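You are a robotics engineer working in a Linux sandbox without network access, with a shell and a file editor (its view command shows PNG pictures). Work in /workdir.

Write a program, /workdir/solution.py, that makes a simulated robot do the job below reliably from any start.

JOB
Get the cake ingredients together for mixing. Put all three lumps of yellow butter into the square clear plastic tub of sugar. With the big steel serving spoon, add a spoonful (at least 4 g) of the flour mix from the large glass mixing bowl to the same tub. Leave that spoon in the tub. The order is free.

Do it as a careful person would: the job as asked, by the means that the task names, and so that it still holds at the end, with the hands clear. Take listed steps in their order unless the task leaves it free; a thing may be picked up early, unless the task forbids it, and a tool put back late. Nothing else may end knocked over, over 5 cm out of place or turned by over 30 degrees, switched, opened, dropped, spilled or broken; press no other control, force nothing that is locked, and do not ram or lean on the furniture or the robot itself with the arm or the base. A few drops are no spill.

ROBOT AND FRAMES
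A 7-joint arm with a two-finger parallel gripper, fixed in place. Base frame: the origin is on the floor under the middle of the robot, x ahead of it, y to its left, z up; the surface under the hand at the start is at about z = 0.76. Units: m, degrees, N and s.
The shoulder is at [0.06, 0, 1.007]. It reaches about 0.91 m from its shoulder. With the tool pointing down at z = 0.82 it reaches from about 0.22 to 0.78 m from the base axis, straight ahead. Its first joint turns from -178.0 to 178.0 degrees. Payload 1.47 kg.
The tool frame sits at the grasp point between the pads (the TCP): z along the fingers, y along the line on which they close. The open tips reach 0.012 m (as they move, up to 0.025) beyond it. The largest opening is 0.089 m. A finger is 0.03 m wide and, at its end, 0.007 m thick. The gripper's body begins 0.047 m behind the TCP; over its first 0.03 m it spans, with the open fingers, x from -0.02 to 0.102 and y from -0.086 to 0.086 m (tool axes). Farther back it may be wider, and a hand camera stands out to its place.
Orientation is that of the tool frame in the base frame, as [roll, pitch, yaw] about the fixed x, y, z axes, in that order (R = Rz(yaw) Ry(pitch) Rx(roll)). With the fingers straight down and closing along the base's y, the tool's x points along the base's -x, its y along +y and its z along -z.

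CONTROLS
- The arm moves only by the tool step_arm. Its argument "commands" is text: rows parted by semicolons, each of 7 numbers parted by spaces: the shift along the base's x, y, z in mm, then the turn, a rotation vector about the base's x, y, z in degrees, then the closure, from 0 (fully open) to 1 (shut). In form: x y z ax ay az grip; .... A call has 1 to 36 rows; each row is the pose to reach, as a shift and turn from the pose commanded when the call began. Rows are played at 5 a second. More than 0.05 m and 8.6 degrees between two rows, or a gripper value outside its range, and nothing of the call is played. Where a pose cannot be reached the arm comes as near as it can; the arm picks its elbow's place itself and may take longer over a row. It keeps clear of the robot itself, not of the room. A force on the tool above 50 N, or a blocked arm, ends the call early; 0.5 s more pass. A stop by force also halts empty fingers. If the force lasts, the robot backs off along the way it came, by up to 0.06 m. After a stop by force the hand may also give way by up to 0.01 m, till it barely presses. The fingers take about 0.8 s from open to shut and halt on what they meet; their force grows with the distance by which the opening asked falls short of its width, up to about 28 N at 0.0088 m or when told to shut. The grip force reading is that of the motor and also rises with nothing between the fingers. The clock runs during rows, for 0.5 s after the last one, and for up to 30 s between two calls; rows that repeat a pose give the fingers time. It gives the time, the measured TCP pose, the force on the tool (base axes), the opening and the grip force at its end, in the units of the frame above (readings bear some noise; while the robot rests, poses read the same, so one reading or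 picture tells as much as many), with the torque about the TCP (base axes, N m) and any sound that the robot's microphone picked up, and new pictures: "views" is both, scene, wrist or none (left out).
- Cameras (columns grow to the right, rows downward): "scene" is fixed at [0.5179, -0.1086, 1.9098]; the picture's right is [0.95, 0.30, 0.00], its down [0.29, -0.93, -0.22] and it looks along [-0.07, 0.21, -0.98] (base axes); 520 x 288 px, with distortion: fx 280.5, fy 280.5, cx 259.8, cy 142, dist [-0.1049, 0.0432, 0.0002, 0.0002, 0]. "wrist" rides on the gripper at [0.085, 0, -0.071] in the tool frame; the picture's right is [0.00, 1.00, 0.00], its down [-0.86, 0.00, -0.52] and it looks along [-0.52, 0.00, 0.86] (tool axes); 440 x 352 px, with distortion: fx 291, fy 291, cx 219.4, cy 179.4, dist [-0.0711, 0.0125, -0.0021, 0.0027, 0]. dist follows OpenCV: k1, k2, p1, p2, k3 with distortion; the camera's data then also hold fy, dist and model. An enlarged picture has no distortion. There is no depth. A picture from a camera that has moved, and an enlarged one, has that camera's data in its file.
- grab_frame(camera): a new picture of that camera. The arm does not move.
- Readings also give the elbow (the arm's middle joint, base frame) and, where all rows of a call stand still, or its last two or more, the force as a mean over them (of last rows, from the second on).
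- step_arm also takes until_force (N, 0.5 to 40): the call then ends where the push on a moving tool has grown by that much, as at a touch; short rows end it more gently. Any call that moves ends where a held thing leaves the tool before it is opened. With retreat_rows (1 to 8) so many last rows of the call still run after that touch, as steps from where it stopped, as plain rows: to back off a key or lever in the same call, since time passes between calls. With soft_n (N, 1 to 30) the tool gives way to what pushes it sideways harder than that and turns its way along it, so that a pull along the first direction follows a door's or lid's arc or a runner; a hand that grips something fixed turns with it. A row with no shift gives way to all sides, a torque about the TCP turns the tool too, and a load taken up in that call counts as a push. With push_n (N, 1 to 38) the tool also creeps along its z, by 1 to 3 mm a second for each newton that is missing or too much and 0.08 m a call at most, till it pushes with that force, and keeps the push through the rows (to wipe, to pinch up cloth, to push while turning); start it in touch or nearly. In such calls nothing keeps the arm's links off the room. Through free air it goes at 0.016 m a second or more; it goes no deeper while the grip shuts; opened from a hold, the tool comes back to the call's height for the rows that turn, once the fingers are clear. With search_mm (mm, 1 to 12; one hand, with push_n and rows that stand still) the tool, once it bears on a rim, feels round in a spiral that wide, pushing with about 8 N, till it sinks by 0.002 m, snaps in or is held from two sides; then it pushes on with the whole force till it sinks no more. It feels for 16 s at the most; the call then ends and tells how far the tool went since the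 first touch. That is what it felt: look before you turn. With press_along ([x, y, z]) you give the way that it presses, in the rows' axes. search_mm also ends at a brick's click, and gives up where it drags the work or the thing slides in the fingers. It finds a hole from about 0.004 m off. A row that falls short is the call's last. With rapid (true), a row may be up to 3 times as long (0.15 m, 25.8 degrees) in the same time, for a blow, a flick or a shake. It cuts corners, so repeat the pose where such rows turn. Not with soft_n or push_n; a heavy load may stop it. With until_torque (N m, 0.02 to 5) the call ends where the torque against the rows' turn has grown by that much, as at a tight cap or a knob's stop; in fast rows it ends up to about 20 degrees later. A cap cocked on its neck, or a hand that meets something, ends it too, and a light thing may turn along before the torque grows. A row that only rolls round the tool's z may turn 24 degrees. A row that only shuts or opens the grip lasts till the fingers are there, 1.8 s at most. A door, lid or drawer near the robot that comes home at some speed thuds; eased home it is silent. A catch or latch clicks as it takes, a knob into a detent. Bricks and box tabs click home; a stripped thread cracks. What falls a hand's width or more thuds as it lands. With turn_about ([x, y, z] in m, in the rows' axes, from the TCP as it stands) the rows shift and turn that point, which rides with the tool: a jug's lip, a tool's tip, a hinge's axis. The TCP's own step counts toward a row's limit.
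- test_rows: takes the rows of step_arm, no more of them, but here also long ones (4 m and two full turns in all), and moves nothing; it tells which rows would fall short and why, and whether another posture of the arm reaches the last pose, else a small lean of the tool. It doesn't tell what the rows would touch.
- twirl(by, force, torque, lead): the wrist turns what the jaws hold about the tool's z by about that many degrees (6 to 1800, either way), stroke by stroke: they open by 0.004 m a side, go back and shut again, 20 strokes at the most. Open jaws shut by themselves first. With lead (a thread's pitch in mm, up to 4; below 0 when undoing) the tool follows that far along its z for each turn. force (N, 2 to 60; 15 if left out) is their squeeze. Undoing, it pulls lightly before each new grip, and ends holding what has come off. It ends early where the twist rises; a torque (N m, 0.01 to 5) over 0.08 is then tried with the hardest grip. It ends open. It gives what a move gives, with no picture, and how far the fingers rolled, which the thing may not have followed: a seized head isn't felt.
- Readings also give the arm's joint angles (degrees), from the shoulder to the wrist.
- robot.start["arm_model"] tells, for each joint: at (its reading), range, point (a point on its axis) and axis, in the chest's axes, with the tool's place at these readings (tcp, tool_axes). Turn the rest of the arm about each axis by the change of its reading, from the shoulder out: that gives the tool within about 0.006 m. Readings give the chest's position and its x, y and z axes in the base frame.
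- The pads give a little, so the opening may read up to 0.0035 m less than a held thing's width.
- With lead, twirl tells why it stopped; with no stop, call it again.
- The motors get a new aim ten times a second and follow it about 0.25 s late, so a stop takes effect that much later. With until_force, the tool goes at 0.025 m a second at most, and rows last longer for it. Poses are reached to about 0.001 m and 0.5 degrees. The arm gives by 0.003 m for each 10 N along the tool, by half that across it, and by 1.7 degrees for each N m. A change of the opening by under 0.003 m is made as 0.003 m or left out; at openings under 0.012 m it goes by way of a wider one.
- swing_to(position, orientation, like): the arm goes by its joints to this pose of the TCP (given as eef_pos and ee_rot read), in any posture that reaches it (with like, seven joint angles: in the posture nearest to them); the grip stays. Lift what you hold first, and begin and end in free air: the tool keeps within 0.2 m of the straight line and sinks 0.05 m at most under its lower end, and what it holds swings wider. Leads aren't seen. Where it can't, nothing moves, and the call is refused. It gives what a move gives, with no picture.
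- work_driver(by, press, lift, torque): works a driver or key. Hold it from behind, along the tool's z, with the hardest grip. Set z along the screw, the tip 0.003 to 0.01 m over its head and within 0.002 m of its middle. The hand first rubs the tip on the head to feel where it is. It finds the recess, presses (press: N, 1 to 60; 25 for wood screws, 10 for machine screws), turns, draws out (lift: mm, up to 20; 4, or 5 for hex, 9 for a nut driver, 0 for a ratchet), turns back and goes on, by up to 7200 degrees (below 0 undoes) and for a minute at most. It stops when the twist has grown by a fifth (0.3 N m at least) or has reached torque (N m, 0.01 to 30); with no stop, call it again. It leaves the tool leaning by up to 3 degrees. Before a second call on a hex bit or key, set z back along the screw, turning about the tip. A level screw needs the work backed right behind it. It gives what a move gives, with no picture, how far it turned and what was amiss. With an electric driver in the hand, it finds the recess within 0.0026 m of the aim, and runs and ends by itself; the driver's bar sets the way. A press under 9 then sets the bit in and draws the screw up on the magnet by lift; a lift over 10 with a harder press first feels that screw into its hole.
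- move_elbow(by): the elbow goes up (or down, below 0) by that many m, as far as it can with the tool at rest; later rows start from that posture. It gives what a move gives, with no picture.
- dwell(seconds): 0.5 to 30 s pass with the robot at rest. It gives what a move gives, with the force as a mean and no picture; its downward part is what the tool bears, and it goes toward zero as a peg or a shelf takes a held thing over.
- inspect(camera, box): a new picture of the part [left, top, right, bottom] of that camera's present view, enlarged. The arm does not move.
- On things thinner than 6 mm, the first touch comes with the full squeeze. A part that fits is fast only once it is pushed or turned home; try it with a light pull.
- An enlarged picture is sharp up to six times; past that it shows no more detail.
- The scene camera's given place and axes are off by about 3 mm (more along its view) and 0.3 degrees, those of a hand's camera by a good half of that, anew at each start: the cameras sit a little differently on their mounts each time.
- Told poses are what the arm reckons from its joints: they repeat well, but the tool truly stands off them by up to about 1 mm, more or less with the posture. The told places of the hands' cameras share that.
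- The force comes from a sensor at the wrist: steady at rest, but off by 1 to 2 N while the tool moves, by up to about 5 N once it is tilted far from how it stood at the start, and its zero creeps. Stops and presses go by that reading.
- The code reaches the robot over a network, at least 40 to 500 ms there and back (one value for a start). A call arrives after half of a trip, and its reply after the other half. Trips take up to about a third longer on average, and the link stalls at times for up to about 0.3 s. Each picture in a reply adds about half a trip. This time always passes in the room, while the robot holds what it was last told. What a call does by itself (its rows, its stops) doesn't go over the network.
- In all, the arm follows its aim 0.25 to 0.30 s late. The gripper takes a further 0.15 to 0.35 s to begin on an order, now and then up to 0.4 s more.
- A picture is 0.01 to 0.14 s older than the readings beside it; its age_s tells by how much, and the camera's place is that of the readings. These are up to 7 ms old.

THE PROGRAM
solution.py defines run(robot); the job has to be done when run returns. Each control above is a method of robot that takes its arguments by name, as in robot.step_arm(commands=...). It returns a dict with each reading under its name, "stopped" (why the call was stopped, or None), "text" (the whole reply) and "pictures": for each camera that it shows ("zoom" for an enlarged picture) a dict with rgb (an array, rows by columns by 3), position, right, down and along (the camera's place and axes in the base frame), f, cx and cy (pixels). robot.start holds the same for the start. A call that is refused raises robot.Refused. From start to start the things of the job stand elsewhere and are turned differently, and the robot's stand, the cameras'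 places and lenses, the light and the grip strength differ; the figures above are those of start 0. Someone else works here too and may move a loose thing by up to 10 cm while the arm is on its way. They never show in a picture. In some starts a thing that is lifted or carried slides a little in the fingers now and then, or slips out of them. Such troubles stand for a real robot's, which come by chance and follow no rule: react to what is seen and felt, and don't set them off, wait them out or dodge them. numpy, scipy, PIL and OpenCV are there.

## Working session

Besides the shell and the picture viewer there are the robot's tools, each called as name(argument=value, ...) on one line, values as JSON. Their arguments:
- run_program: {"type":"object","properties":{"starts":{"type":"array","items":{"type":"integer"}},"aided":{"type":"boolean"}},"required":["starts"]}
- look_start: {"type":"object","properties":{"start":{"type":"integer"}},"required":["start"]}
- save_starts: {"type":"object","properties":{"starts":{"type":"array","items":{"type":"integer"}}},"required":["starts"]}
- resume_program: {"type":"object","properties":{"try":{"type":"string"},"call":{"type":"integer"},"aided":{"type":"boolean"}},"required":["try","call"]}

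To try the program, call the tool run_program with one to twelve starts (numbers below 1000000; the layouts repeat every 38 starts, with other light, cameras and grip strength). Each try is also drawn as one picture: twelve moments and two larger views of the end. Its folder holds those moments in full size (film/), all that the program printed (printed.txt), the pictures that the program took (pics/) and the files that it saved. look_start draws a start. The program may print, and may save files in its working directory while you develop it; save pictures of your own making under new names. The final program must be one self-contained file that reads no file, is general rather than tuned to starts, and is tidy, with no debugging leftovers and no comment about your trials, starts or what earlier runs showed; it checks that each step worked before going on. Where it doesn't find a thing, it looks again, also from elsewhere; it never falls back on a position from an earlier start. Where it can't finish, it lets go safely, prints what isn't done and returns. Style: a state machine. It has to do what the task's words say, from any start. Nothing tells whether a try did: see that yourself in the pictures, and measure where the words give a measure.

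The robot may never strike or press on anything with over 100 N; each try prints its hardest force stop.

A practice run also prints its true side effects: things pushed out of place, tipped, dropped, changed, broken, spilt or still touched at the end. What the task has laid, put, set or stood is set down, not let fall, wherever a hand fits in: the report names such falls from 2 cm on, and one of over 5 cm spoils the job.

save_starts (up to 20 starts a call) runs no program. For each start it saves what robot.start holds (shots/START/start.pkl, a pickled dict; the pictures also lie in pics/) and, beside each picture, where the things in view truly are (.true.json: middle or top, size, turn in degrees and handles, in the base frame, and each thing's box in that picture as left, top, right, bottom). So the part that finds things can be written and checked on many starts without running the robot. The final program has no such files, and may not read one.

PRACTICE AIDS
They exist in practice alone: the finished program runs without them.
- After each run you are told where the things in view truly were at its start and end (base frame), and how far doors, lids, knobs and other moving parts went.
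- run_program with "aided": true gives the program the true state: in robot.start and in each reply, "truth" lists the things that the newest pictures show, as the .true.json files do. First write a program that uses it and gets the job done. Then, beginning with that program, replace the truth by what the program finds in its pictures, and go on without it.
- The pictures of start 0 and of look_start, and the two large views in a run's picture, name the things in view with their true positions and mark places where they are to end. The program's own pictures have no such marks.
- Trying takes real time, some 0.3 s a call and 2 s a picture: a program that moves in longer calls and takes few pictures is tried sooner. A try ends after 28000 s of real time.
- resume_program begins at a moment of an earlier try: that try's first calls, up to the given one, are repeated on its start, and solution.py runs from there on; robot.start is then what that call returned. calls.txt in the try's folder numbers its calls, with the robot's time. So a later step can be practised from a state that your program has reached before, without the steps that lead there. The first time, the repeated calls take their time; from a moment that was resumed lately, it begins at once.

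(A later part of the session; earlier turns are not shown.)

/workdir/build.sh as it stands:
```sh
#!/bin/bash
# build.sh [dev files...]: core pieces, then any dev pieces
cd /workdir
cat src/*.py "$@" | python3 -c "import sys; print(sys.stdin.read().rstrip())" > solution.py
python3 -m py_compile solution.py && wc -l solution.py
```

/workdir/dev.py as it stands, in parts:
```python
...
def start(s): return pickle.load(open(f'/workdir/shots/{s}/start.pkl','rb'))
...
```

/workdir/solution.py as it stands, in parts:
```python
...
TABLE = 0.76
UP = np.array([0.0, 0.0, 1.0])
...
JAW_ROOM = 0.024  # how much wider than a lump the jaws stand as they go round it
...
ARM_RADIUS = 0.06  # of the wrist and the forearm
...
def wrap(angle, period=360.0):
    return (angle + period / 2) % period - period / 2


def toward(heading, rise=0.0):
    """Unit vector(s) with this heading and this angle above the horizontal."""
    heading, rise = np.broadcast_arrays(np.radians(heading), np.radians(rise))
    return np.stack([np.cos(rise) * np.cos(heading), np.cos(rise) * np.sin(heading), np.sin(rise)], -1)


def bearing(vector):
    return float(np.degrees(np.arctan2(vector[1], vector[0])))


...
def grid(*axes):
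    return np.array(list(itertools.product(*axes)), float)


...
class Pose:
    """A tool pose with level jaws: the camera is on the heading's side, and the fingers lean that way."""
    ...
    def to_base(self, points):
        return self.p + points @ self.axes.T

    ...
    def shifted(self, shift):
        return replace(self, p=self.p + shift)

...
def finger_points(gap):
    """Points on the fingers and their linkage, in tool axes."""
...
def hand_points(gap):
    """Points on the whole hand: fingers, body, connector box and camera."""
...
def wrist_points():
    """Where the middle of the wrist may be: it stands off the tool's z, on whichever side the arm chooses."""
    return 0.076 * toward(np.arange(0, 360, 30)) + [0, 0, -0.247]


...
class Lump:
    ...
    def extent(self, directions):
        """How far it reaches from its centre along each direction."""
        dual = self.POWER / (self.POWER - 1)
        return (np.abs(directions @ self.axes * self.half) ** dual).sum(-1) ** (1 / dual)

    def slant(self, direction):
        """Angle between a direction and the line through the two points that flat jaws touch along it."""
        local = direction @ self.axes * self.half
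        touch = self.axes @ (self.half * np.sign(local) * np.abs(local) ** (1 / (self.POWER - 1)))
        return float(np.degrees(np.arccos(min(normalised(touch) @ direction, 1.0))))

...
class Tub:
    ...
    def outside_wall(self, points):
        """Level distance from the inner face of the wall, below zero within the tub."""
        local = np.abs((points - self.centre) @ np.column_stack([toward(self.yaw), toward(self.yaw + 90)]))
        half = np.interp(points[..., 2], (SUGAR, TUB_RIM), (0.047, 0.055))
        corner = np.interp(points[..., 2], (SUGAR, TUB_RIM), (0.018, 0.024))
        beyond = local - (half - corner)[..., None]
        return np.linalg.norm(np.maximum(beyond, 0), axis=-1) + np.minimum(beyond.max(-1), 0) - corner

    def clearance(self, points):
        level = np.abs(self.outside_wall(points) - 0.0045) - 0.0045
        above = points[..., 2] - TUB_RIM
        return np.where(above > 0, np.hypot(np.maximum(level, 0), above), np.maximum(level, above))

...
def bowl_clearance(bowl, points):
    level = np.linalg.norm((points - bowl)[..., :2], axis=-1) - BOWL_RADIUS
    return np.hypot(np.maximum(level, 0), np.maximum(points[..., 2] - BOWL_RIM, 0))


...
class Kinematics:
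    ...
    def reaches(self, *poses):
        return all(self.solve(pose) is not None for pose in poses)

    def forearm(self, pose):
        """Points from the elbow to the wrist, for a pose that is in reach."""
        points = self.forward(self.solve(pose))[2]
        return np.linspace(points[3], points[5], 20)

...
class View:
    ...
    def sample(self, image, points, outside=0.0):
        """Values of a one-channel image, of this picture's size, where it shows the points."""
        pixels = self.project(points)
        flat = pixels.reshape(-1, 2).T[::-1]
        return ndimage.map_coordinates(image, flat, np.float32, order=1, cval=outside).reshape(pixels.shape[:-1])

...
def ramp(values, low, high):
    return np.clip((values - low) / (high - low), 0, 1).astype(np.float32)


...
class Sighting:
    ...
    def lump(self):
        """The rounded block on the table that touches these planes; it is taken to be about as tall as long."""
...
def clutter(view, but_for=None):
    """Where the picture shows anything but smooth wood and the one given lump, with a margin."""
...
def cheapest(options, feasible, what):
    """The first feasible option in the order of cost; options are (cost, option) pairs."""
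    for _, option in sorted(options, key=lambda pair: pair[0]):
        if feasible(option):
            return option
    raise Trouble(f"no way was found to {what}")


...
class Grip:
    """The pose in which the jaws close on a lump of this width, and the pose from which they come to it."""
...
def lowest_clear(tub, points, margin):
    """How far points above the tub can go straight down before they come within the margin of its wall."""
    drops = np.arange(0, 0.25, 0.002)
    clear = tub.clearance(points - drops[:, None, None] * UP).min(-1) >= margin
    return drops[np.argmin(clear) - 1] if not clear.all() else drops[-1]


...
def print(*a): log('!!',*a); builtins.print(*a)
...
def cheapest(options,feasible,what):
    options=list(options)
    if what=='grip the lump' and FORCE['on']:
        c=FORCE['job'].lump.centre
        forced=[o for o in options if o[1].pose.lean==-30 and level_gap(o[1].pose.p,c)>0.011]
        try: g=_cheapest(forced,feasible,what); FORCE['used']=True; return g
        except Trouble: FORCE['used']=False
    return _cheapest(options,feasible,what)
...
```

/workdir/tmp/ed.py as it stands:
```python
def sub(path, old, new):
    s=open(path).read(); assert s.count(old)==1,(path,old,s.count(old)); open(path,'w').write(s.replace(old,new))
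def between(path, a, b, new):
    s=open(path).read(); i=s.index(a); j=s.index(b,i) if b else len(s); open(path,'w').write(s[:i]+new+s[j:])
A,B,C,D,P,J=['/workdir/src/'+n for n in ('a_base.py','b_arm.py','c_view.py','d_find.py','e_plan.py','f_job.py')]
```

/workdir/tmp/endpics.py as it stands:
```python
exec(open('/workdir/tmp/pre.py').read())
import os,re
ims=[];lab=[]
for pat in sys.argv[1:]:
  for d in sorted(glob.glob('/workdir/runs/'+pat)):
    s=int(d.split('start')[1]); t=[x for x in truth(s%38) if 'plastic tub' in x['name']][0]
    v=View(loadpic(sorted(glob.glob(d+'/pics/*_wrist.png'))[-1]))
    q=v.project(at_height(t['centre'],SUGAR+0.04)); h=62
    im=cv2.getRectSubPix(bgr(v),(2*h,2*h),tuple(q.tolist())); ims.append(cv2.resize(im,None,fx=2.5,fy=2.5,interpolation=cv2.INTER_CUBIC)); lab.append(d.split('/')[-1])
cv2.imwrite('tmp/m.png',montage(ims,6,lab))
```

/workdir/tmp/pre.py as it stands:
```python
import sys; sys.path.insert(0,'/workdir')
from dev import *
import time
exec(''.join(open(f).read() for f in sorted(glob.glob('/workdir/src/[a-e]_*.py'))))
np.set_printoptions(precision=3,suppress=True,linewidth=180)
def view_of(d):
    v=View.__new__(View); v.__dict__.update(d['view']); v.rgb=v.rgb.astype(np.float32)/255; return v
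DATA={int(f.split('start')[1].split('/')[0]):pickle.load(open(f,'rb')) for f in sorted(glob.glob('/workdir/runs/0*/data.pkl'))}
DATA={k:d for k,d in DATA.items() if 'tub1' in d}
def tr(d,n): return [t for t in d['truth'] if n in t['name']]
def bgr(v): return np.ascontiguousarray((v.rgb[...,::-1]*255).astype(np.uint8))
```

```bash
cd /workdir && python3 - <<'E'
exec(open('tmp/ed.py').read())
between(P,"def plan_lump_grip(","def lowest_clear(",'''def ways_to_grip(lump, azimuth, tub):
    """Rows of heading, lean, and how far short of the lump's middle the TCP stays along the heading.

    A lump at the edge of the reach, or close to the tub's wall, is taken by the fingertips with a strong lean.
    """
    to_tub = bearing(tub.centre - lump.centre) + np.arange(-60, 61, 15)
    return np.vstack([
        grid(lump.yaw + np.arange(0, 360, 15), (-30, -15, 0, 15, 25, 35, 45, 55), [0]),
        grid(azimuth + np.arange(-20, 21, 10), [58], (0, 0.005, 0.01, 0.015)),
        grid(to_tub, (45, 58), (0.006, 0.012)),
        grid(to_tub + 180, (-45, -30, -18), (-0.006, -0.012)),
    ])


def plan_lump_grip(model, lump, views, relief, tub, bowl, blocked):
    """The grip across a narrow side of the lump that keeps the hand and the arm farthest from everything else.

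    A lump is widest at its foot, so the fingers go down almost to the table. Grips like the blocked poses come last.
    """
    masks = [(view, clutter(view, lump)) for view in views]
    others = KDTree(relief[tub.outside_wall(relief) > 0.025])
    azimuth = model.azimuth(lump.centre)

    def room_round(points):
        return min(tub.clearance(points).min(), 1.0 if bowl is None else bowl_clearance(bowl, points).min())

    def crowding(points, radius):
        return ramp(others.query(points, distance_upper_bound=radius)[0].min(), radius, 0) ** 2

    def unseen(points):
        covered = np.array([view.sample(mask, points, 1.0) for view, mask in masks])
        covered = covered * np.interp(points[:, 2] - TABLE, (0.06, 0.14, 0.23, 0.26), (1, 0.5, 0.2, 0))
        return 2 * covered.min(0).max() + 30 * covered.min(0).mean() + 5 * covered.mean()

    def feasible(grip):
        return (model.reaches(grip.pose, grip.entry.shifted(0.025 * UP))
                and room_round(model.forearm(grip.pose)) > ARM_RADIUS)

    options = []
    for heading, lean, short in ways_to_grip(lump, azimuth, tub):
        turn, skew = abs(wrap(heading - azimuth)), abs(wrap(heading - lump.yaw, 90))
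        width = 2 * lump.extent(toward(heading + 90))
        if turn > 150 or width > 0.068:
            continue
        points = np.vstack([hand_points(width + JAW_ROOM), finger_points(width)])
        pose = Pose(lump.centre - short * toward(heading), heading, lean)
        pose = pose.shifted((TABLE + 0.005 - pose.to_base(points)[:, 2].min()) * UP)
        awkward = (60 * max(width - 0.042, 0) + skew / 25 + (lump.slant(toward(heading + 90)) / 10) ** 2
                   + abs(lean - 10) / 50 + (turn / 130) ** 2 + abs(short) / 0.004 + 4 * sum(map(pose.is_like, blocked)))
        for rise, length in ((90, 0.055), (70, 0.14), (110, 0.14)):
            way = toward(heading, rise)
            path = np.outer(np.arange(0, 0.15, 0.02), way)[:, None]
            hand, wrist = ((pose.to_base(part) + path).reshape(-1, 3) for part in (points, wrist_points()))
            room = min(room_round(hand), room_round(wrist) - ARM_RADIUS)
            if room < 0.003:
                continue
            risk = (10 * ramp(room, 0.016, 0) + 30 * crowding(hand, 0.014) + 60 * crowding(wrist, ARM_RADIUS + 0.01)
                    + unseen(np.vstack([hand, wrist - 0.7 * ARM_RADIUS * UP])))
            options.append((awkward + risk + abs(rise - 90) / 15, Grip(pose, pose.shifted(length * way), width)))
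    return cheapest(options, feasible, "grip the lump")


''')
E
./build.sh; awk 'length>120' solution.py; python3 - <<'E'
import ast,re
s=open('/workdir/solution.py').read(); t=ast.parse(s)
names=[n.name for n in ast.walk(t) if isinstance(n,(ast.FunctionDef,ast.ClassDef))]+[x.id for n in ast.walk(t) if isinstance(n,ast.Assign) for tg in n.targets for x in ast.walk(tg) if isinstance(x,ast.Name)]
print([n for n in set(names) if len(re.findall(r'\b'+n+r'\b',s))<2])
E
grep -n -B3 -A3 "^# ----" solution.py | grep -c "^[0-9]*-$"; tail -5 solution.py; cp solution.py tmp/final_059.py; md5sum solution.py
```

```text
1660 solution.py
[]
24
        return None


def run(robot):
    Job(robot).run()
018a71142623dcad08b03c3018c1644e  solution.py
```

run_program(starts=[222,223,224,225,226,227,228,229,230,231,232,233])

```text
start 222: the program ran to its end; ended at 397 s after 156 calls; force stops 0; side effects: none; picture: runs/059_start222/film.png
truly, at the start (base frame, m): butter piece middle [0.453, 0.318, 0.784], turned -23.0 degrees; clear plastic tub middle [0.576, 0.174, 0.831], turned -163.0 degrees; butter piece middle [0.586, 0.577, 0.789], turned 117.0 degrees; butter piece middle [0.614, 0.29, 0.782], turned -132.0 degrees; steel serving spoon middle [0.752, -0.06, 0.833], turned -173.0 degrees; large glass mixing bowl middle [0.704, -0.067, 0.813], turned -90.0 degrees
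truly, at the end (base frame, m): butter piece middle [0.599, 0.167, 0.795], turned -37.0 degrees; clear plastic tub middle [0.575, 0.174, 0.831], turned -163.0 degrees; butter piece middle [0.56, 0.194, 0.79], turned 138.0 degrees; butter piece middle [0.558, 0.141, 0.792], turned 98.0 degrees; steel serving spoon middle [0.593, 0.213, 0.881], turned -115.0 degrees; large glass mixing bowl middle [0.704, -0.067, 0.813], turned -90.0 degrees; salt mill plunger middle [0.768, 0.35, 0.878], slid to -0.0 (shut 0.0, open 0.016); steel salt mill middle [0.768, 0.35, 0.812], turned -90.0 degrees; baking powder lid middle [0.844, 0.002, 0.857], turned -105.0 degrees; strawberry middle [0.826, 0.26, 0.781], turned 8.0 degrees; strawberry middle [0.847, 0.228, 0.78], turned -134.0 degrees; strawberry middle [0.844, 0.278, 0.784], turned 71.0 degrees; strawberry middle [0.83, 0.304, 0.781], turned 33.0 degrees; strawberry middle [0.867, 0.214, 0.788], turned -168.0 degrees; strawberry middle [0.857, 0.301, 0.797], turned -40.0 degrees; strawberry middle [0.864, 0.249, 0.784], turned -62.0 degrees
truly, parts that move: salt mill plunger slides from 0 (shut) to 16 (open) mm: -0 at the start, -0 to -0 on the way, -0 at the end
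Done: the butter, a spoonful of flour and the spoon are in the tub.

start 223: the program ran to its end; ended at 412 s after 207 calls; force stops 0; side effects: none; picture: runs/059_start223/film.png
truly, at the start (base frame, m): butter piece middle [0.623, 0.392, 0.784], turned 17.0 degrees; clear plastic tub middle [0.517, 0.232, 0.831], turned 96.0 degrees; butter piece middle [0.504, 0.35, 0.789], turned -37.0 degrees; butter piece middle [0.655, 0.15, 0.782], turned -136.0 degrees; steel serving spoon middle [0.702, -0.06, 0.833], turned -173.0 degrees; large glass mixing bowl middle [0.654, -0.067, 0.813], turned -90.0 degrees
truly, at the end (base frame, m): butter piece middle [0.531, 0.241, 0.798], turned -51.0 degrees; clear plastic tub middle [0.517, 0.232, 0.831], turned 96.0 degrees; butter piece middle [0.498, 0.202, 0.798], turned -82.0 degrees; butter piece middle [0.491, 0.256, 0.794], turned -109.0 degrees; steel serving spoon middle [0.491, 0.257, 0.874], turned -41.0 degrees; large glass mixing bowl middle [0.654, -0.067, 0.813], turned -90.0 degrees; salt mill plunger middle [0.718, 0.35, 0.878], slid to -0.0 (shut 0.0, open 0.016); steel salt mill middle [0.718, 0.35, 0.812], turned -90.0 degrees; strawberry middle [0.776, 0.26, 0.781], turned 8.0 degrees; strawberry middle [0.78, 0.304, 0.781], turned 33.0 degrees; strawberry middle [0.794, 0.278, 0.784], turned 71.0 degrees; strawberry middle [0.807, 0.301, 0.797], turned -40.0 degrees; strawberry middle [0.797, 0.228, 0.78], turned -134.0 degrees; strawberry middle [0.827, 0.275, 0.804], turned 44.0 degrees; strawberry middle [0.814, 0.249, 0.784], turned -62.0 degrees; baking powder lid middle [0.794, 0.002, 0.857], turned -105.0 degrees
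truly, parts that move: salt mill plunger slides from 0 (shut) to 16 (open) mm: -0 at the start, -0 to -0 on the way, -0 at the end
grip_lump: the held thing slipped
grip_lump: the lump is no longer where it was seen
Done: the butter, a spoonful of flour and the spoon are in the tub.

start 224: the program ran to its end; ended at 346 s after 164 calls; force stops 0; side effects: none; picture: runs/059_start224/film.png
truly, at the start (base frame, m): butter piece middle [0.598, 0.402, 0.784], turned -29.0 degrees; clear plastic tub middle [0.678, 0.144, 0.831], turned 112.0 degrees; butter piece middle [0.602, 0.478, 0.789], turned 23.0 degrees; butter piece middle [0.596, 0.298, 0.782], turned 64.0 degrees; steel serving spoon middle [0.752, -0.06, 0.833], turned -173.0 degrees; large glass mixing bowl middle [0.704, -0.067, 0.813], turned -90.0 degrees
truly, at the end (base frame, m): butter piece middle [0.65, 0.134, 0.806], turned 164.0 degrees; clear plastic tub middle [0.678, 0.143, 0.831], turned 112.0 degrees; butter piece middle [0.688, 0.168, 0.792], turned -110.0 degrees; butter piece middle [0.696, 0.12, 0.795], turned 26.0 degrees; steel serving spoon middle [0.691, 0.176, 0.872], turned -111.0 degrees; large glass mixing bowl middle [0.704, -0.067, 0.813], turned -90.0 degrees; salt mill plunger middle [0.768, 0.35, 0.878], slid to -0.0 (shut 0.0, open 0.016); baking powder lid middle [0.844, 0.002, 0.857], turned -105.0 degrees; steel salt mill middle [0.768, 0.35, 0.812], turned -90.0 degrees; white baking powder tub middle [0.844, 0.002, 0.81], turned -105.0 degrees; strawberry middle [0.826, 0.26, 0.781], turned 8.0 degrees; strawberry middle [0.867, 0.214, 0.788], turned -168.0 degrees; strawberry middle [0.847, 0.228, 0.78], turned -134.0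 degrees; gold butter wrapper middle [0.848, 0.101, 0.788], turned -112.0 degrees; strawberry middle [0.898, 0.24, 0.804], turned -108.0 degrees; strawberry middle [0.864, 0.249, 0.784], turned -62.0 degrees
truly, parts that move: salt mill plunger slides from 0 (shut) to 16 (open) mm: -0 at the start, -0 to -0 on the way, -0 at the end
Done: the butter, a spoonful of flour and the spoon are in the tub.

start 225: the program ran to its end; ended at 318 s after 160 calls; force stops 0; side effects: none; picture: runs/059_start225/film.png
truly, at the start (base frame, m): butter piece middle [0.393, 0.229, 0.784], turned 121.0 degrees; clear plastic tub middle [0.468, 0.021, 0.831], turned -72.0 degrees; butter piece middle [0.586, 0.208, 0.789], turned 132.0 degrees; butter piece middle [0.72, 0.19, 0.782], turned -94.0 degrees; steel serving spoon middle [0.652, -0.31, 0.833], turned -173.0 degrees; large glass mixing bowl middle [0.604, -0.317, 0.813], turned -90.0 degrees; baking powder lid middle [0.744, -0.248, 0.857], turned -105.0 degrees; salt mill plunger middle [0.668, 0.1, 0.878], slid to -0.0 (shut 0.0, open 0.016); white baking powder tub middle [0.744, -0.248, 0.81], turned -105.0 degrees
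truly, at the end (base frame, m): butter piece middle [0.495, 0.011, 0.796], turned 63.0 degrees; clear plastic tub middle [0.467, 0.02, 0.831], turned -72.0 degrees; butter piece middle [0.462, 0.045, 0.808], turned -157.0 degrees; butter piece middle [0.435, 0.032, 0.801], turned -114.0 degrees; steel serving spoon middle [0.483, 0.049, 0.867], turned -118.0 degrees; large glass mixing bowl middle [0.604, -0.317, 0.813], turned -90.0 degrees; salt mill plunger middle [0.668, 0.1, 0.878], slid to -0.0 (shut 0.0, open 0.016); steel salt mill middle [0.668, 0.1, 0.812], turned -90.0 degrees; strawberry middle [0.726, 0.01, 0.781], turned 8.0 degrees; strawberry middle [0.73, 0.054, 0.781], turned 33.0 degrees; strawberry middle [0.756, 0.051, 0.797], turned -40.0 degrees; strawberry middle [0.744, 0.028, 0.784], turned 71.0 degrees; strawberry middle [0.747, -0.022, 0.78], turned -134.0 degrees; strawberry middle [0.777, 0.025, 0.804], turned 44.0 degrees; strawberry middle [0.764, -0.001, 0.784], turned -62.0 degrees; strawberry middle [0.756, 0.078, 0.78], turned -70.0 degrees
truly, parts that move: salt mill plunger slides from 0 (shut) to 16 (open) mm: -0 at the start, -0 to -0 on the way, -0 at the end
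Done: the butter, a spoonful of flour and the spoon are in the tub.

start 226: the program ran to its end; ended at 375 s after 182 calls; force stops 0; side effects: none; picture: runs/059_start226/film.png
truly, at the start (base frame, m): butter piece middle [0.307, 0.346, 0.784], turned 166.0 degrees; clear plastic tub middle [0.445, 0.113, 0.831], turned 156.0 degrees; butter piece middle [0.31, 0.501, 0.789], turned 146.0 degrees; butter piece middle [0.518, 0.329, 0.782], turned -21.0 degrees; steel serving spoon middle [0.702, -0.06, 0.833], turned -173.0 degrees; large glass mixing bowl middle [0.654, -0.067, 0.813], turned -90.0 degrees
truly, at the end (base frame, m): butter piece middle [0.471, 0.117, 0.795], turned 27.0 degrees; clear plastic tub middle [0.444, 0.113, 0.831], turned 156.0 degrees; butter piece middle [0.437, 0.137, 0.807], turned -8.0 degrees; butter piece middle [0.414, 0.098, 0.799], turned -71.0 degrees; steel serving spoon middle [0.433, 0.144, 0.867], turned -71.0 degrees; large glass mixing bowl middle [0.654, -0.067, 0.813], turned -90.0 degrees; baking powder lid middle [0.794, 0.002, 0.857], turned -105.0 degrees
grip_lump: the lump is no longer where it was seen
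Done: the butter, a spoonful of flour and the spoon are in the tub.

start 227: the program ran to its end; ended at 394 s after 182 calls; force stops 0; side effects: none; picture: runs/059_start227/film.png
truly, at the start (base frame, m): butter piece middle [0.435, -0.626, 0.784], turned 59.0 degrees; clear plastic tub middle [0.219, -0.635, 0.831], turned 170.0 degrees; butter piece middle [0.634, -0.611, 0.789], turned 170.0 degrees; butter piece middle [0.367, -0.638, 0.782], turned 93.0 degrees; steel serving spoon middle [-0.01, -0.702, 0.833], turned 97.0 degrees; large glass mixing bowl middle [-0.017, -0.654, 0.813], turned 180.0 degrees
truly, at the end (base frame, m): butter piece middle [0.195, -0.651, 0.813], turned 140.0 degrees; clear plastic tub middle [0.218, -0.635, 0.831], turned 170.0 degrees; butter piece middle [0.222, -0.637, 0.79], turned 165.0 degrees; butter piece middle [0.2, -0.61, 0.817], turned -170.0 degrees; steel serving spoon middle [0.191, -0.654, 0.869], turned 34.0 degrees; large glass mixing bowl middle [-0.017, -0.654, 0.813], turned 180.0 degrees; salt mill plunger middle [0.4, -0.718, 0.878], slid to -0.0 (shut 0.0, open 0.016); baking powder lid middle [0.051, -0.794, 0.857], turned 165.0 degrees; steel salt mill middle [0.4, -0.718, 0.812], turned 180.0 degrees; strawberry middle [0.31, -0.776, 0.781], turned -82.0 degrees; strawberry middle [0.264, -0.817, 0.788], turned 102.0 degrees; strawberry middle [0.277, -0.797, 0.78], turned 136.0 degrees; strawberry middle [0.325, -0.827, 0.804], turned -46.0 degrees; strawberry middle [0.29, -0.848, 0.804], turned 162.0 degrees; strawberry middle [0.328, -0.794, 0.784], turned -19.0 degrees; strawberry middle [0.299, -0.814, 0.784], turned -152.0 degrees
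truly, parts that move: salt mill plunger slides from 0 (shut) to 16 (open) mm: -0 at the start, -0 to -0 on the way, -0 at the end; kitchen scale tare button slides from 0 (shut) to 2 (open) mm: -0 at the start, -0 to -0 on the way, -0 at the end
grip_lump: the lump is no longer where it was seen
carry_lump: the arm did not reach its pose (it fell short)
Done: the butter, a spoonful of flour and the spoon are in the tub.

start 228: the program ran to its end; ended at 389 s after 169 calls; force stops 0; side effects: none; picture: runs/059_start228/film.png
truly, at the start (base frame, m): butter piece middle [0.321, 0.377, 0.784], turned 103.0 degrees; clear plastic tub middle [0.593, 0.16, 0.831], turned 107.0 degrees; butter piece middle [0.673, 0.537, 0.789], turned -97.0 degrees; butter piece middle [0.437, 0.208, 0.782], turned -145.0 degrees; steel serving spoon middle [0.702, -0.06, 0.833], turned -173.0 degrees; large glass mixing bowl middle [0.654, -0.067, 0.813], turned -90.0 degrees
truly, at the end (base frame, m): butter piece middle [0.607, 0.143, 0.797], turned 49.0 degrees; clear plastic tub middle [0.592, 0.158, 0.831], turned 107.0 degrees; butter piece middle [0.59, 0.183, 0.797], turned -113.0 degrees; butter piece middle [0.566, 0.136, 0.799], turned 118.0 degrees; steel serving spoon middle [0.613, 0.196, 0.883], turned -118.0 degrees; large glass mixing bowl middle [0.654, -0.067, 0.813], turned -90.0 degrees; salt mill plunger middle [0.718, 0.35, 0.878], slid to -0.0 (shut 0.0, open 0.016); baking powder lid middle [0.794, 0.002, 0.857], turned -105.0 degrees; steel salt mill middle [0.718, 0.35, 0.812], turned -90.0 degrees; strawberry middle [0.776, 0.26, 0.781], turned 8.0 degrees; strawberry middle [0.797, 0.228, 0.78], turned -134.0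 degrees; strawberry middle [0.817, 0.214, 0.788], turned -168.0 degrees; strawberry middle [0.794, 0.278, 0.784], turned 71.0 degrees; strawberry middle [0.814, 0.249, 0.784], turned -62.0 degrees; strawberry middle [0.827, 0.275, 0.804], turned 44.0 degrees; gold butter wrapper middle [0.798, 0.101, 0.788], turned -112.0 degrees
truly, parts that move: salt mill plunger slides from 0 (shut) to 16 (open) mm: -0 at the start, -0 to -0 on the way, -0 at the end; kitchen scale tare button slides from 0 (shut) to 2 (open) mm: -0 at the start, -0 to -0 on the way, -0 at the end
grip_lump: the lump is no longer where it was seen
Done: the butter, a spoonful of flour and the spoon are in the tub.

start 229: the program ran to its end; ended at 331 s after 159 calls; force stops 0; side effects: none; picture: runs/059_start229/film.png
truly, at the start (base frame, m): butter piece middle [0.582, 0.056, 0.784], turned 80.0 degrees; clear plastic tub middle [0.564, 0.229, 0.831], turned 91.0 degrees; butter piece middle [0.426, 0.171, 0.789], turned 54.0 degrees; butter piece middle [0.507, 0.385, 0.782], turned 13.0 degrees; steel serving spoon middle [0.702, -0.11, 0.833], turned -173.0 degrees; large glass mixing bowl middle [0.654, -0.117, 0.813], turned -90.0 degrees
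truly, at the end (base frame, m): butter piece middle [0.55, 0.201, 0.793], turned 33.0 degrees; clear plastic tub middle [0.564, 0.229, 0.831], turned 91.0 degrees; butter piece middle [0.551, 0.256, 0.797], turned 136.0 degrees; butter piece middle [0.584, 0.214, 0.797], turned 152.0 degrees; steel serving spoon middle [0.593, 0.258, 0.88], turned -134.0 degrees; large glass mixing bowl middle [0.654, -0.117, 0.813], turned -90.0 degrees; salt mill plunger middle [0.718, 0.3, 0.878], slid to -0.0 (shut 0.0, open 0.016); steel salt mill middle [0.718, 0.3, 0.812], turned -90.0 degrees; strawberry middle [0.776, 0.21, 0.781], turned 8.0 degrees; strawberry middle [0.78, 0.254, 0.781], turned 33.0 degrees; strawberry middle [0.807, 0.251, 0.797], turned -40.0 degrees; strawberry middle [0.794, 0.228, 0.784], turned 71.0 degrees; strawberry middle [0.827, 0.225, 0.804], turned 44.0 degrees; strawberry middle [0.797, 0.178, 0.78], turned -134.0 degrees; strawberry middle [0.814, 0.199, 0.784], turned -62.0 degrees; strawberry middle [0.806, 0.278, 0.78], turned -70.0 degrees
truly, parts that move: salt mill plunger slides from 0 (shut) to 16 (open) mm: -0 at the start, -0 to -0 on the way, -0 at the end
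Done: the butter, a spoonful of flour and the spoon are in the tub.

start 230: the program ran to its end; ended at 313 s after 147 calls; force stops 0; side effects: none; picture: runs/059_start230/film.png
truly, at the start (base frame, m): butter piece middle [0.562, 0.409, 0.784], turned 121.0 degrees; clear plastic tub middle [0.496, 0.191, 0.831], turned 58.0 degrees; butter piece middle [0.316, 0.279, 0.789], turned -64.0 degrees; butter piece middle [0.655, 0.262, 0.782], turned -24.0 degrees; steel serving spoon middle [0.702, -0.11, 0.833], turned -173.0 degrees; large glass mixing bowl middle [0.654, -0.117, 0.813], turned -90.0 degrees
truly, at the end (base frame, m): butter piece middle [0.473, 0.181, 0.8], turned 90.0 degrees; clear plastic tub middle [0.496, 0.191, 0.831], turned 58.0 degrees; butter piece middle [0.501, 0.213, 0.79], turned -61.0 degrees; butter piece middle [0.509, 0.159, 0.795], turned 172.0 degrees; steel serving spoon middle [0.507, 0.156, 0.873], turned 105.0 degrees; large glass mixing bowl middle [0.654, -0.117, 0.813], turned -90.0 degrees; salt mill plunger middle [0.718, 0.301, 0.878], slid to -0.0 (shut 0.0, open 0.016); steel salt mill middle [0.718, 0.301, 0.812], turned -90.0 degrees; strawberry middle [0.776, 0.21, 0.781], turned 8.0 degrees; strawberry middle [0.78, 0.254, 0.781], turned 33.0 degrees; strawberry middle [0.794, 0.228, 0.784], turned 71.0 degrees; strawberry middle [0.806, 0.251, 0.797], turned -40.0 degrees; strawberry middle [0.797, 0.178, 0.78], turned -134.0 degrees
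truly, parts that move: salt mill plunger slides from 0 (shut) to 16 (open) mm: -0 at the start, -0 to -0 on the way, -0 at the end
Done: the butter, a spoonful of flour and the spoon are in the tub.

start 231: the program ran to its end; ended at 384 s after 157 calls; force stops 0; side effects: none; picture: runs/059_start231/film.png
truly, at the start (base frame, m): butter piece middle [0.565, 0.407, 0.784], turned 69.0 degrees; clear plastic tub middle [0.555, 0.093, 0.831], turned 40.0 degrees; butter piece middle [0.49, 0.414, 0.789], turned 73.0 degrees; butter piece middle [0.621, 0.222, 0.782], turned -11.0 degrees; steel serving spoon middle [0.702, -0.11, 0.833], turned -173.0 degrees; large glass mixing bowl middle [0.654, -0.117, 0.813], turned -90.0 degrees
truly, at the end (base frame, m): butter piece middle [0.519, 0.087, 0.794], turned 73.0 degrees; clear plastic tub middle [0.555, 0.092, 0.831], turned 40.0 degrees; butter piece middle [0.569, 0.074, 0.797], turned 95.0 degrees; butter piece middle [0.56, 0.129, 0.795], turned 33.0 degrees; steel serving spoon middle [0.559, 0.132, 0.879], turned -95.0 degrees; large glass mixing bowl middle [0.654, -0.117, 0.813], turned -90.0 degrees; salt mill plunger middle [0.718, 0.3, 0.878], slid to -0.0 (shut 0.0, open 0.016); baking powder lid middle [0.794, -0.048, 0.857], turned -105.0 degrees; steel salt mill middle [0.718, 0.3, 0.812], turned -90.0 degrees; strawberry middle [0.776, 0.21, 0.781], turned 8.0 degrees; white baking powder tub middle [0.794, -0.048, 0.81], turned -105.0 degrees; strawberry middle [0.797, 0.178, 0.78], turned -134.0 degrees; gold butter wrapper middle [0.798, 0.051, 0.788], turned -112.0 degrees; strawberry middle [0.817, 0.164, 0.788], turned -168.0 degrees; strawberry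 middle [0.794, 0.228, 0.784], turned 71.0 degrees; strawberry middle [0.814, 0.199, 0.784], turned -62.0 degrees
truly, parts that move: salt mill plunger slides from 0 (shut) to 16 (open) mm: -0 at the start, -0 to -0 on the way, -0 at the end
Done: the butter, a spoonful of flour and the spoon are in the tub.

start 232: the program ran to its end; ended at 327 s after 157 calls; force stops 0; side effects: none; picture: runs/059_start232/film.png
truly, at the start (base frame, m): butter piece middle [0.583, 0.293, 0.784], turned 139.0 degrees; clear plastic tub middle [0.472, 0.168, 0.831], turned 78.0 degrees; butter piece middle [0.505, 0.639, 0.789], turned 1.0 degrees; butter piece middle [0.629, 0.406, 0.782], turned -102.0 degrees; steel serving spoon middle [0.702, -0.06, 0.833], turned -173.0 degrees; large glass mixing bowl middle [0.654, -0.067, 0.813], turned -90.0 degrees
truly, at the end (base frame, m): butter piece middle [0.458, 0.169, 0.791], turned 112.0 degrees; clear plastic tub middle [0.473, 0.168, 0.831], turned 78.0 degrees; butter piece middle [0.483, 0.143, 0.797], turned 106.0 degrees; butter piece middle [0.507, 0.187, 0.804], turned 165.0 degrees; steel serving spoon middle [0.491, 0.14, 0.868], turned 123.0 degrees; large glass mixing bowl middle [0.654, -0.067, 0.813], turned -90.0 degrees; steel salt mill middle [0.718, 0.35, 0.812], turned -90.0 degrees; baking powder lid middle [0.794, 0.002, 0.857], turned -105.0 degrees
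truly, parts that move: salt mill plunger slides from 0 (shut) to 16 (open) mm: -0 at the start, -0 to -0 on the way, -0 at the end
Done: the butter, a spoonful of flour and the spoon are in the tub.

start 233: the program ran to its end; ended at 350 s after 153 calls; force stops 0; side effects: none; picture: runs/059_start233/film.png
truly, at the start (base frame, m): butter piece middle [0.671, 0.375, 0.784], turned -32.0 degrees; clear plastic tub middle [0.531, 0.201, 0.831], turned -45.0 degrees; butter piece middle [0.729, 0.297, 0.789], turned -2.0 degrees; butter piece middle [0.585, 0.583, 0.782], turned 121.0 degrees; steel serving spoon middle [0.752, -0.01, 0.833], turned -173.0 degrees; large glass mixing bowl middle [0.704, -0.017, 0.813], turned -90.0 degrees
truly, at the end (base frame, m): butter piece middle [0.517, 0.167, 0.808], turned -12.0 degrees; clear plastic tub middle [0.533, 0.2, 0.831], turned -45.0 degrees; butter piece middle [0.563, 0.197, 0.792], turned 32.0 degrees; butter piece middle [0.514, 0.208, 0.791], turned 103.0 degrees; steel serving spoon middle [0.535, 0.167, 0.869], turned 91.0 degrees; large glass mixing bowl middle [0.704, -0.017, 0.813], turned -90.0 degrees; salt mill plunger middle [0.768, 0.401, 0.878], slid to -0.0 (shut 0.0, open 0.016); baking powder lid middle [0.844, 0.052, 0.857], turned -105.0 degrees; steel salt mill middle [0.768, 0.401, 0.812], turned -90.0 degrees
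truly, parts that move: salt mill plunger slides from 0 (shut) to 16 (open) mm: -0 at the start, -0 to -0 on the way, -0 at the end
Done: the butter, a spoonful of flour and the spoon are in the tub.
```

```bash
cd /workdir; python3 tmp/endpics.py '059*'; cat runs/059_start227/calls.txt | awk '{print $1,$2,$4}' | sed -n 1,130p | tr '\n' ';' | cut -c1-3000; ls runs/059_start227/pics/*.png | xargs -n1 basename | tr '\n' ' '
```

```text
1 6.6 step_arm;2 8.2 swing_to;3 8.4 grab_frame;4 9.8 inspect;5 10.9 inspect;6 11.9 inspect;7 17.5 step_arm;8 18.9 swing_to;9 19.0 grab_frame;10 20.8 step_arm;11 21.0 grab_frame;12 22.5 step_arm;13 22.7 grab_frame;14 35.1 step_arm;15 35.3 grab_frame;16 38.5 step_arm;17 38.6 grab_frame;18 40.5 step_arm;19 42.1 step_arm;20 43.7 step_arm;21 45.3 step_arm;22 47.0 step_arm;23 48.5 step_arm;24 50.2 step_arm;25 51.9 step_arm;26 53.5 step_arm;27 55.1 step_arm;28 56.7 step_arm;29 58.5 step_arm;30 60.1 step_arm;31 61.9 step_arm;32 63.5 step_arm;33 65.2 step_arm;34 66.8 step_arm;35 68.4 step_arm;36 70.1 step_arm;37 72.0 step_arm;38 73.5 step_arm;39 75.2 step_arm;40 77.1 step_arm;41 84.3 step_arm;42 84.4 grab_frame;43 88.4 step_arm;44 92.6 step_arm;45 93.9 step_arm;46 96.8 step_arm;47 97.0 grab_frame;48 103.0 step_arm;49 104.6 swing_to;50 104.8 grab_frame;51 106.0 inspect;52 107.2 inspect;53 112.9 step_arm;54 114.5 swing_to;55 114.6 grab_frame;56 116.4 step_arm;57 116.6 grab_frame;58 118.2 step_arm;59 118.3 grab_frame;60 130.5 step_arm;61 130.6 grab_frame;62 132.2 step_arm;63 133.9 dwell;64 135.2 step_arm;65 137.1 step_arm;66 143.1 step_arm;67 144.8 swing_to;68 144.9 grab_frame;69 146.4 inspect;70 147.5 inspect;71 152.7 step_arm;72 154.2 swing_to;73 154.4 grab_frame;74 156.2 step_arm;75 156.4 grab_frame;76 157.9 step_arm;77 158.1 grab_frame;78 168.6 step_arm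;79 168.7 grab_frame;80 172.1 step_arm;81 172.2 grab_frame;82 173.8 step_arm;83 175.4 step_arm;84 177.0 step_arm;85 178.6 step_arm;86 180.4 step_arm;87 182.1 step_arm;88 183.7 step_arm;89 185.3 step_arm;90 187.0 step_arm;91 188.6 step_arm;92 190.2 step_arm;93 191.8 step_arm;94 193.4 step_arm;95 195.1 step_arm;96 196.7 step_arm;97 198.3 step_arm;98 200.1 step_arm;99 201.6 step_arm;100 203.3 step_arm;101 205.2 step_arm;102 210.8 step_arm;103 212.5 dwell;104 217.1 step_arm;105 217.3 grab_frame;106 221.3 step_arm;107 225.4 step_arm;108 226.7 step_arm;109 229.8 step_arm;110 229.9 grab_frame;111 235.8 step_arm;112 237.4 swing_to;113 237.6 grab_frame;114 239.0 inspect;115 240.1 inspect;116 245.7 step_arm;117 247.2 swing_to;118 247.3 grab_frame;119 249.1 step_arm;120 249.2 grab_frame;121 250.8 step_arm;122 250.9 grab_frame;123 264.4 step_arm;124 264.5 grab_frame;125 267.7 step_arm;126 267.9 grab_frame;127 269.5 step_arm;128 271.2 step_arm;129 273.0 step_arm;130 274.6 step_arm;
000_scene.png 000_wrist.png 004_scene.png 005_zoom.png 006_zoom.png 007_zoom.png 011_wrist.png 013_wrist.png 015_wrist.png 019_wrist.png 021_wrist.png 054_wrist.png 060_wrist.png 064_scene.png 065_zoom.png 066_zoom.png 070_wrist.png 072_wrist.png 074_wrist.png 077_wrist.png 085_scene.png 086_zoom.png 087_zoom.png 091_wrist.png 093_wrist.png 095_wrist.png 098_wrist.png 100_wrist.png 128_wrist.png 134_wrist.png 138_scene.png 139_zoom.png 140_zoom.png 143_wrist.png 145_wrist.png 148_wrist.png 151_wrist.png 153_wrist.png 180_wrist.png 185_wrist.png 189_scene.png 190_zoom.png 193_wrist.png 199_wrist.png 201_wrist.png 203_wrist.png 207_wrist.png 215_wrist.png 
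```

View /workdir/tmp/m.png

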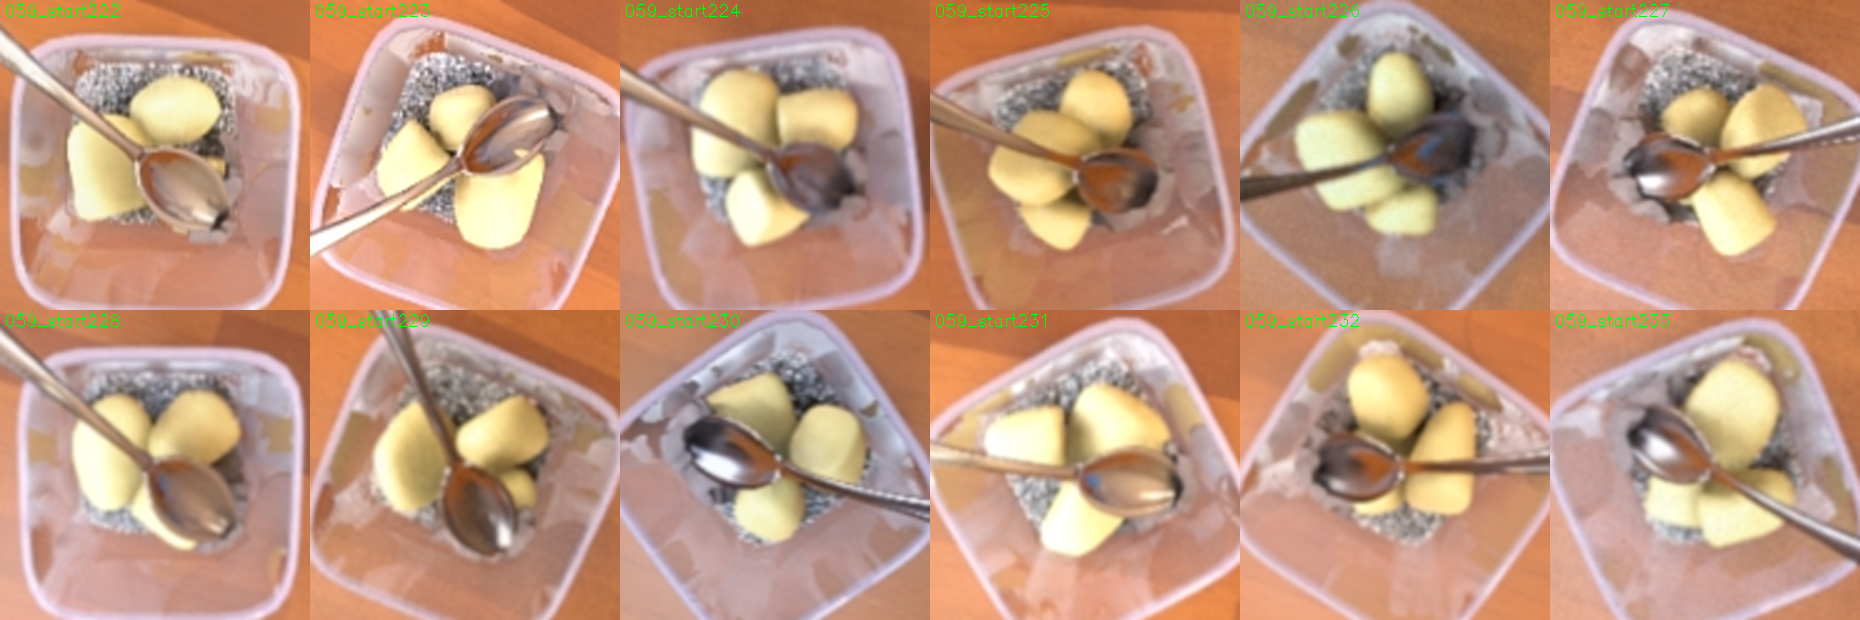

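View /workdir/runs/059_start227/film.png

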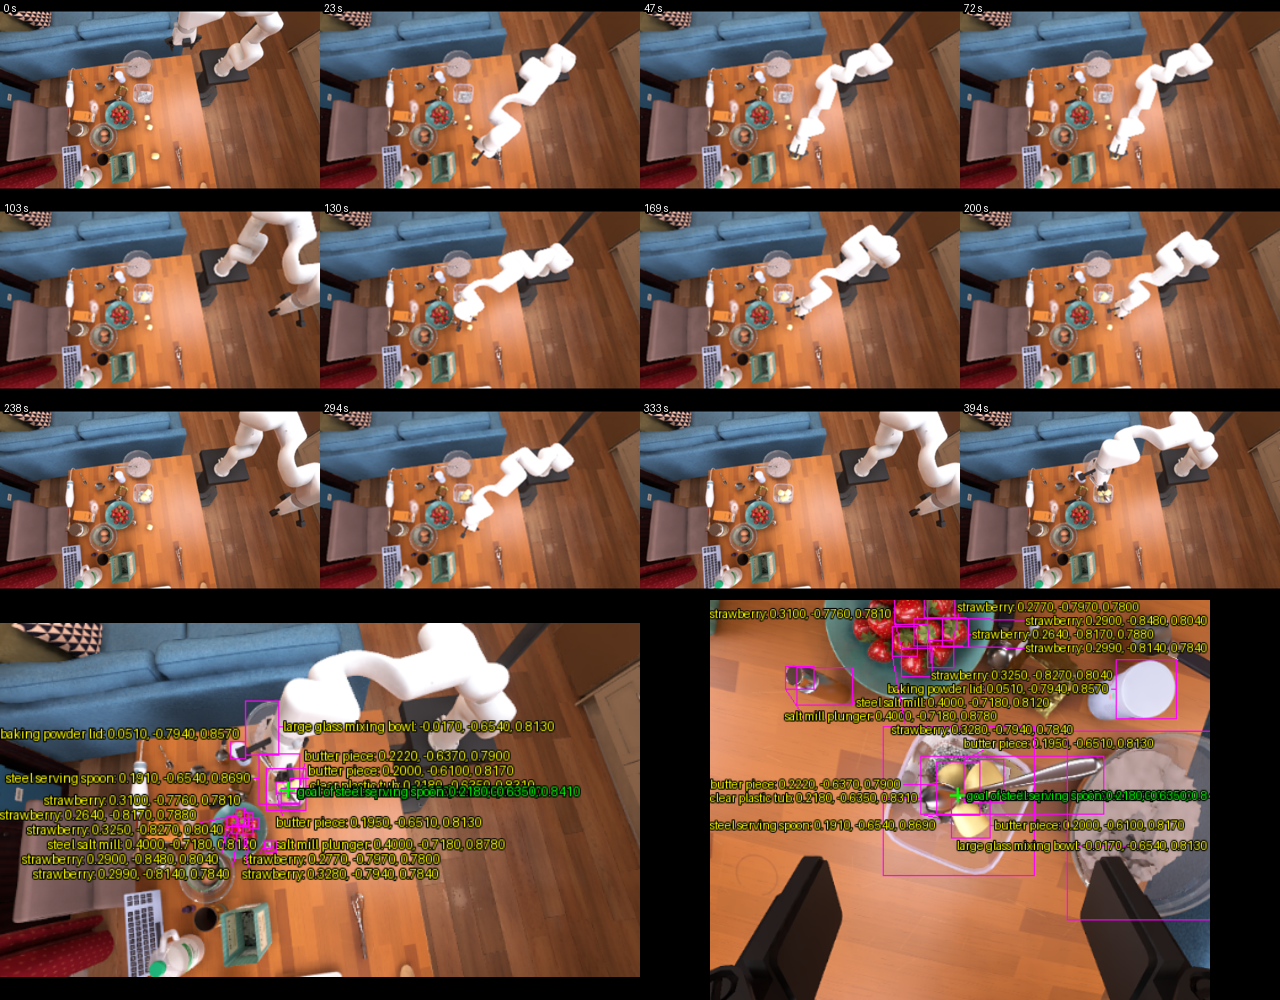

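```bash
cd /workdir && cat > solution.py <<'E'
def run(robot):
    print(robot.start["text"])
E
```

```text
(no output)
```

resume_program(try="runs/059_start227", call=102)

```text
start 227: the program ran to its end; ended at 211 s after 0 calls; force stops 0; side effects: butter is still touched; picture: runs/060_start227/film.png
truly, at the start (base frame, m): butter piece middle [0.435, -0.626, 0.784], turned 59.0 degrees; clear plastic tub middle [0.219, -0.635, 0.831], turned 170.0 degrees; butter piece middle [0.634, -0.611, 0.789], turned 170.0 degrees; butter piece middle [0.367, -0.638, 0.782], turned 93.0 degrees; steel serving spoon middle [-0.01, -0.702, 0.833], turned 97.0 degrees; large glass mixing bowl middle [-0.017, -0.654, 0.813], turned 180.0 degrees
truly, at the end (base frame, m): butter piece middle [0.435, -0.626, 0.784], turned 59.0 degrees; clear plastic tub middle [0.219, -0.635, 0.831], turned 170.0 degrees; butter piece middle [0.221, -0.637, 0.793], turned -157.0 degrees; butter piece middle [0.205, -0.608, 0.976], turned 120.0 degrees; steel serving spoon middle [-0.01, -0.702, 0.833], turned 97.0 degrees; large glass mixing bowl middle [-0.017, -0.654, 0.813], turned 180.0 degrees; salt mill plunger middle [0.4, -0.718, 0.878], slid to -0.0 (shut 0.0, open 0.016); baking powder lid middle [0.051, -0.794, 0.857], turned 165.0 degrees; steel salt mill middle [0.4, -0.718, 0.812], turned 180.0 degrees; strawberry middle [0.31, -0.776, 0.781], turned -82.0 degrees; strawberry middle [0.277, -0.797, 0.78], turned 136.0 degrees; strawberry middle [0.264, -0.817, 0.788], turned 102.0 degrees; gold butter wrapper middle [0.151, -0.798, 0.788], turned 158.0 degrees; strawberry middle [0.328, -0.794, 0.784], turned -19.0 degrees; strawberry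 middle [0.299, -0.814, 0.784], turned -152.0 degrees; strawberry middle [0.354, -0.78, 0.781], turned -57.0 degrees
truly, parts that move: salt mill plunger slides from 0 (shut) to 16 (open) mm: -0 at the start, -0 to -0 on the way, -0 at the end
time: 210.8
eef_pos: [0.2122, -0.6198, 0.9903]
ee_rot: [179.9, 9.9, -57.1]
ft_force: [0.5, -0.1, 0.1]
moment: [0.01, 0.06, 0.02]
finger_gap: 0.0336
grasp_force: 6.1
joint angles: [-73.9, 59.5, -5.0, 20.6, 1.0, 109.2, -19.5]
elbow: [0.133, -0.269, 1.1101]
out of reach, approached as far as the arm can: row 12 (row 12: the arm is stretched; short by 0.005 m and 0.0 degrees)
joints allow a turn about the tool's z of: [200.0, -160.0]
chest position: [-0.0002, -0.0003, 1.0069]
chest axes: [[1.0, 0.0, 0.0], [0.0, 1.0, 0.0], [0.0, 0.0, 1.0]]
```

```bash
cd /workdir && ./build.sh && md5sum solution.py
```

```text
1660 solution.py
018a71142623dcad08b03c3018c1644e  solution.py
```

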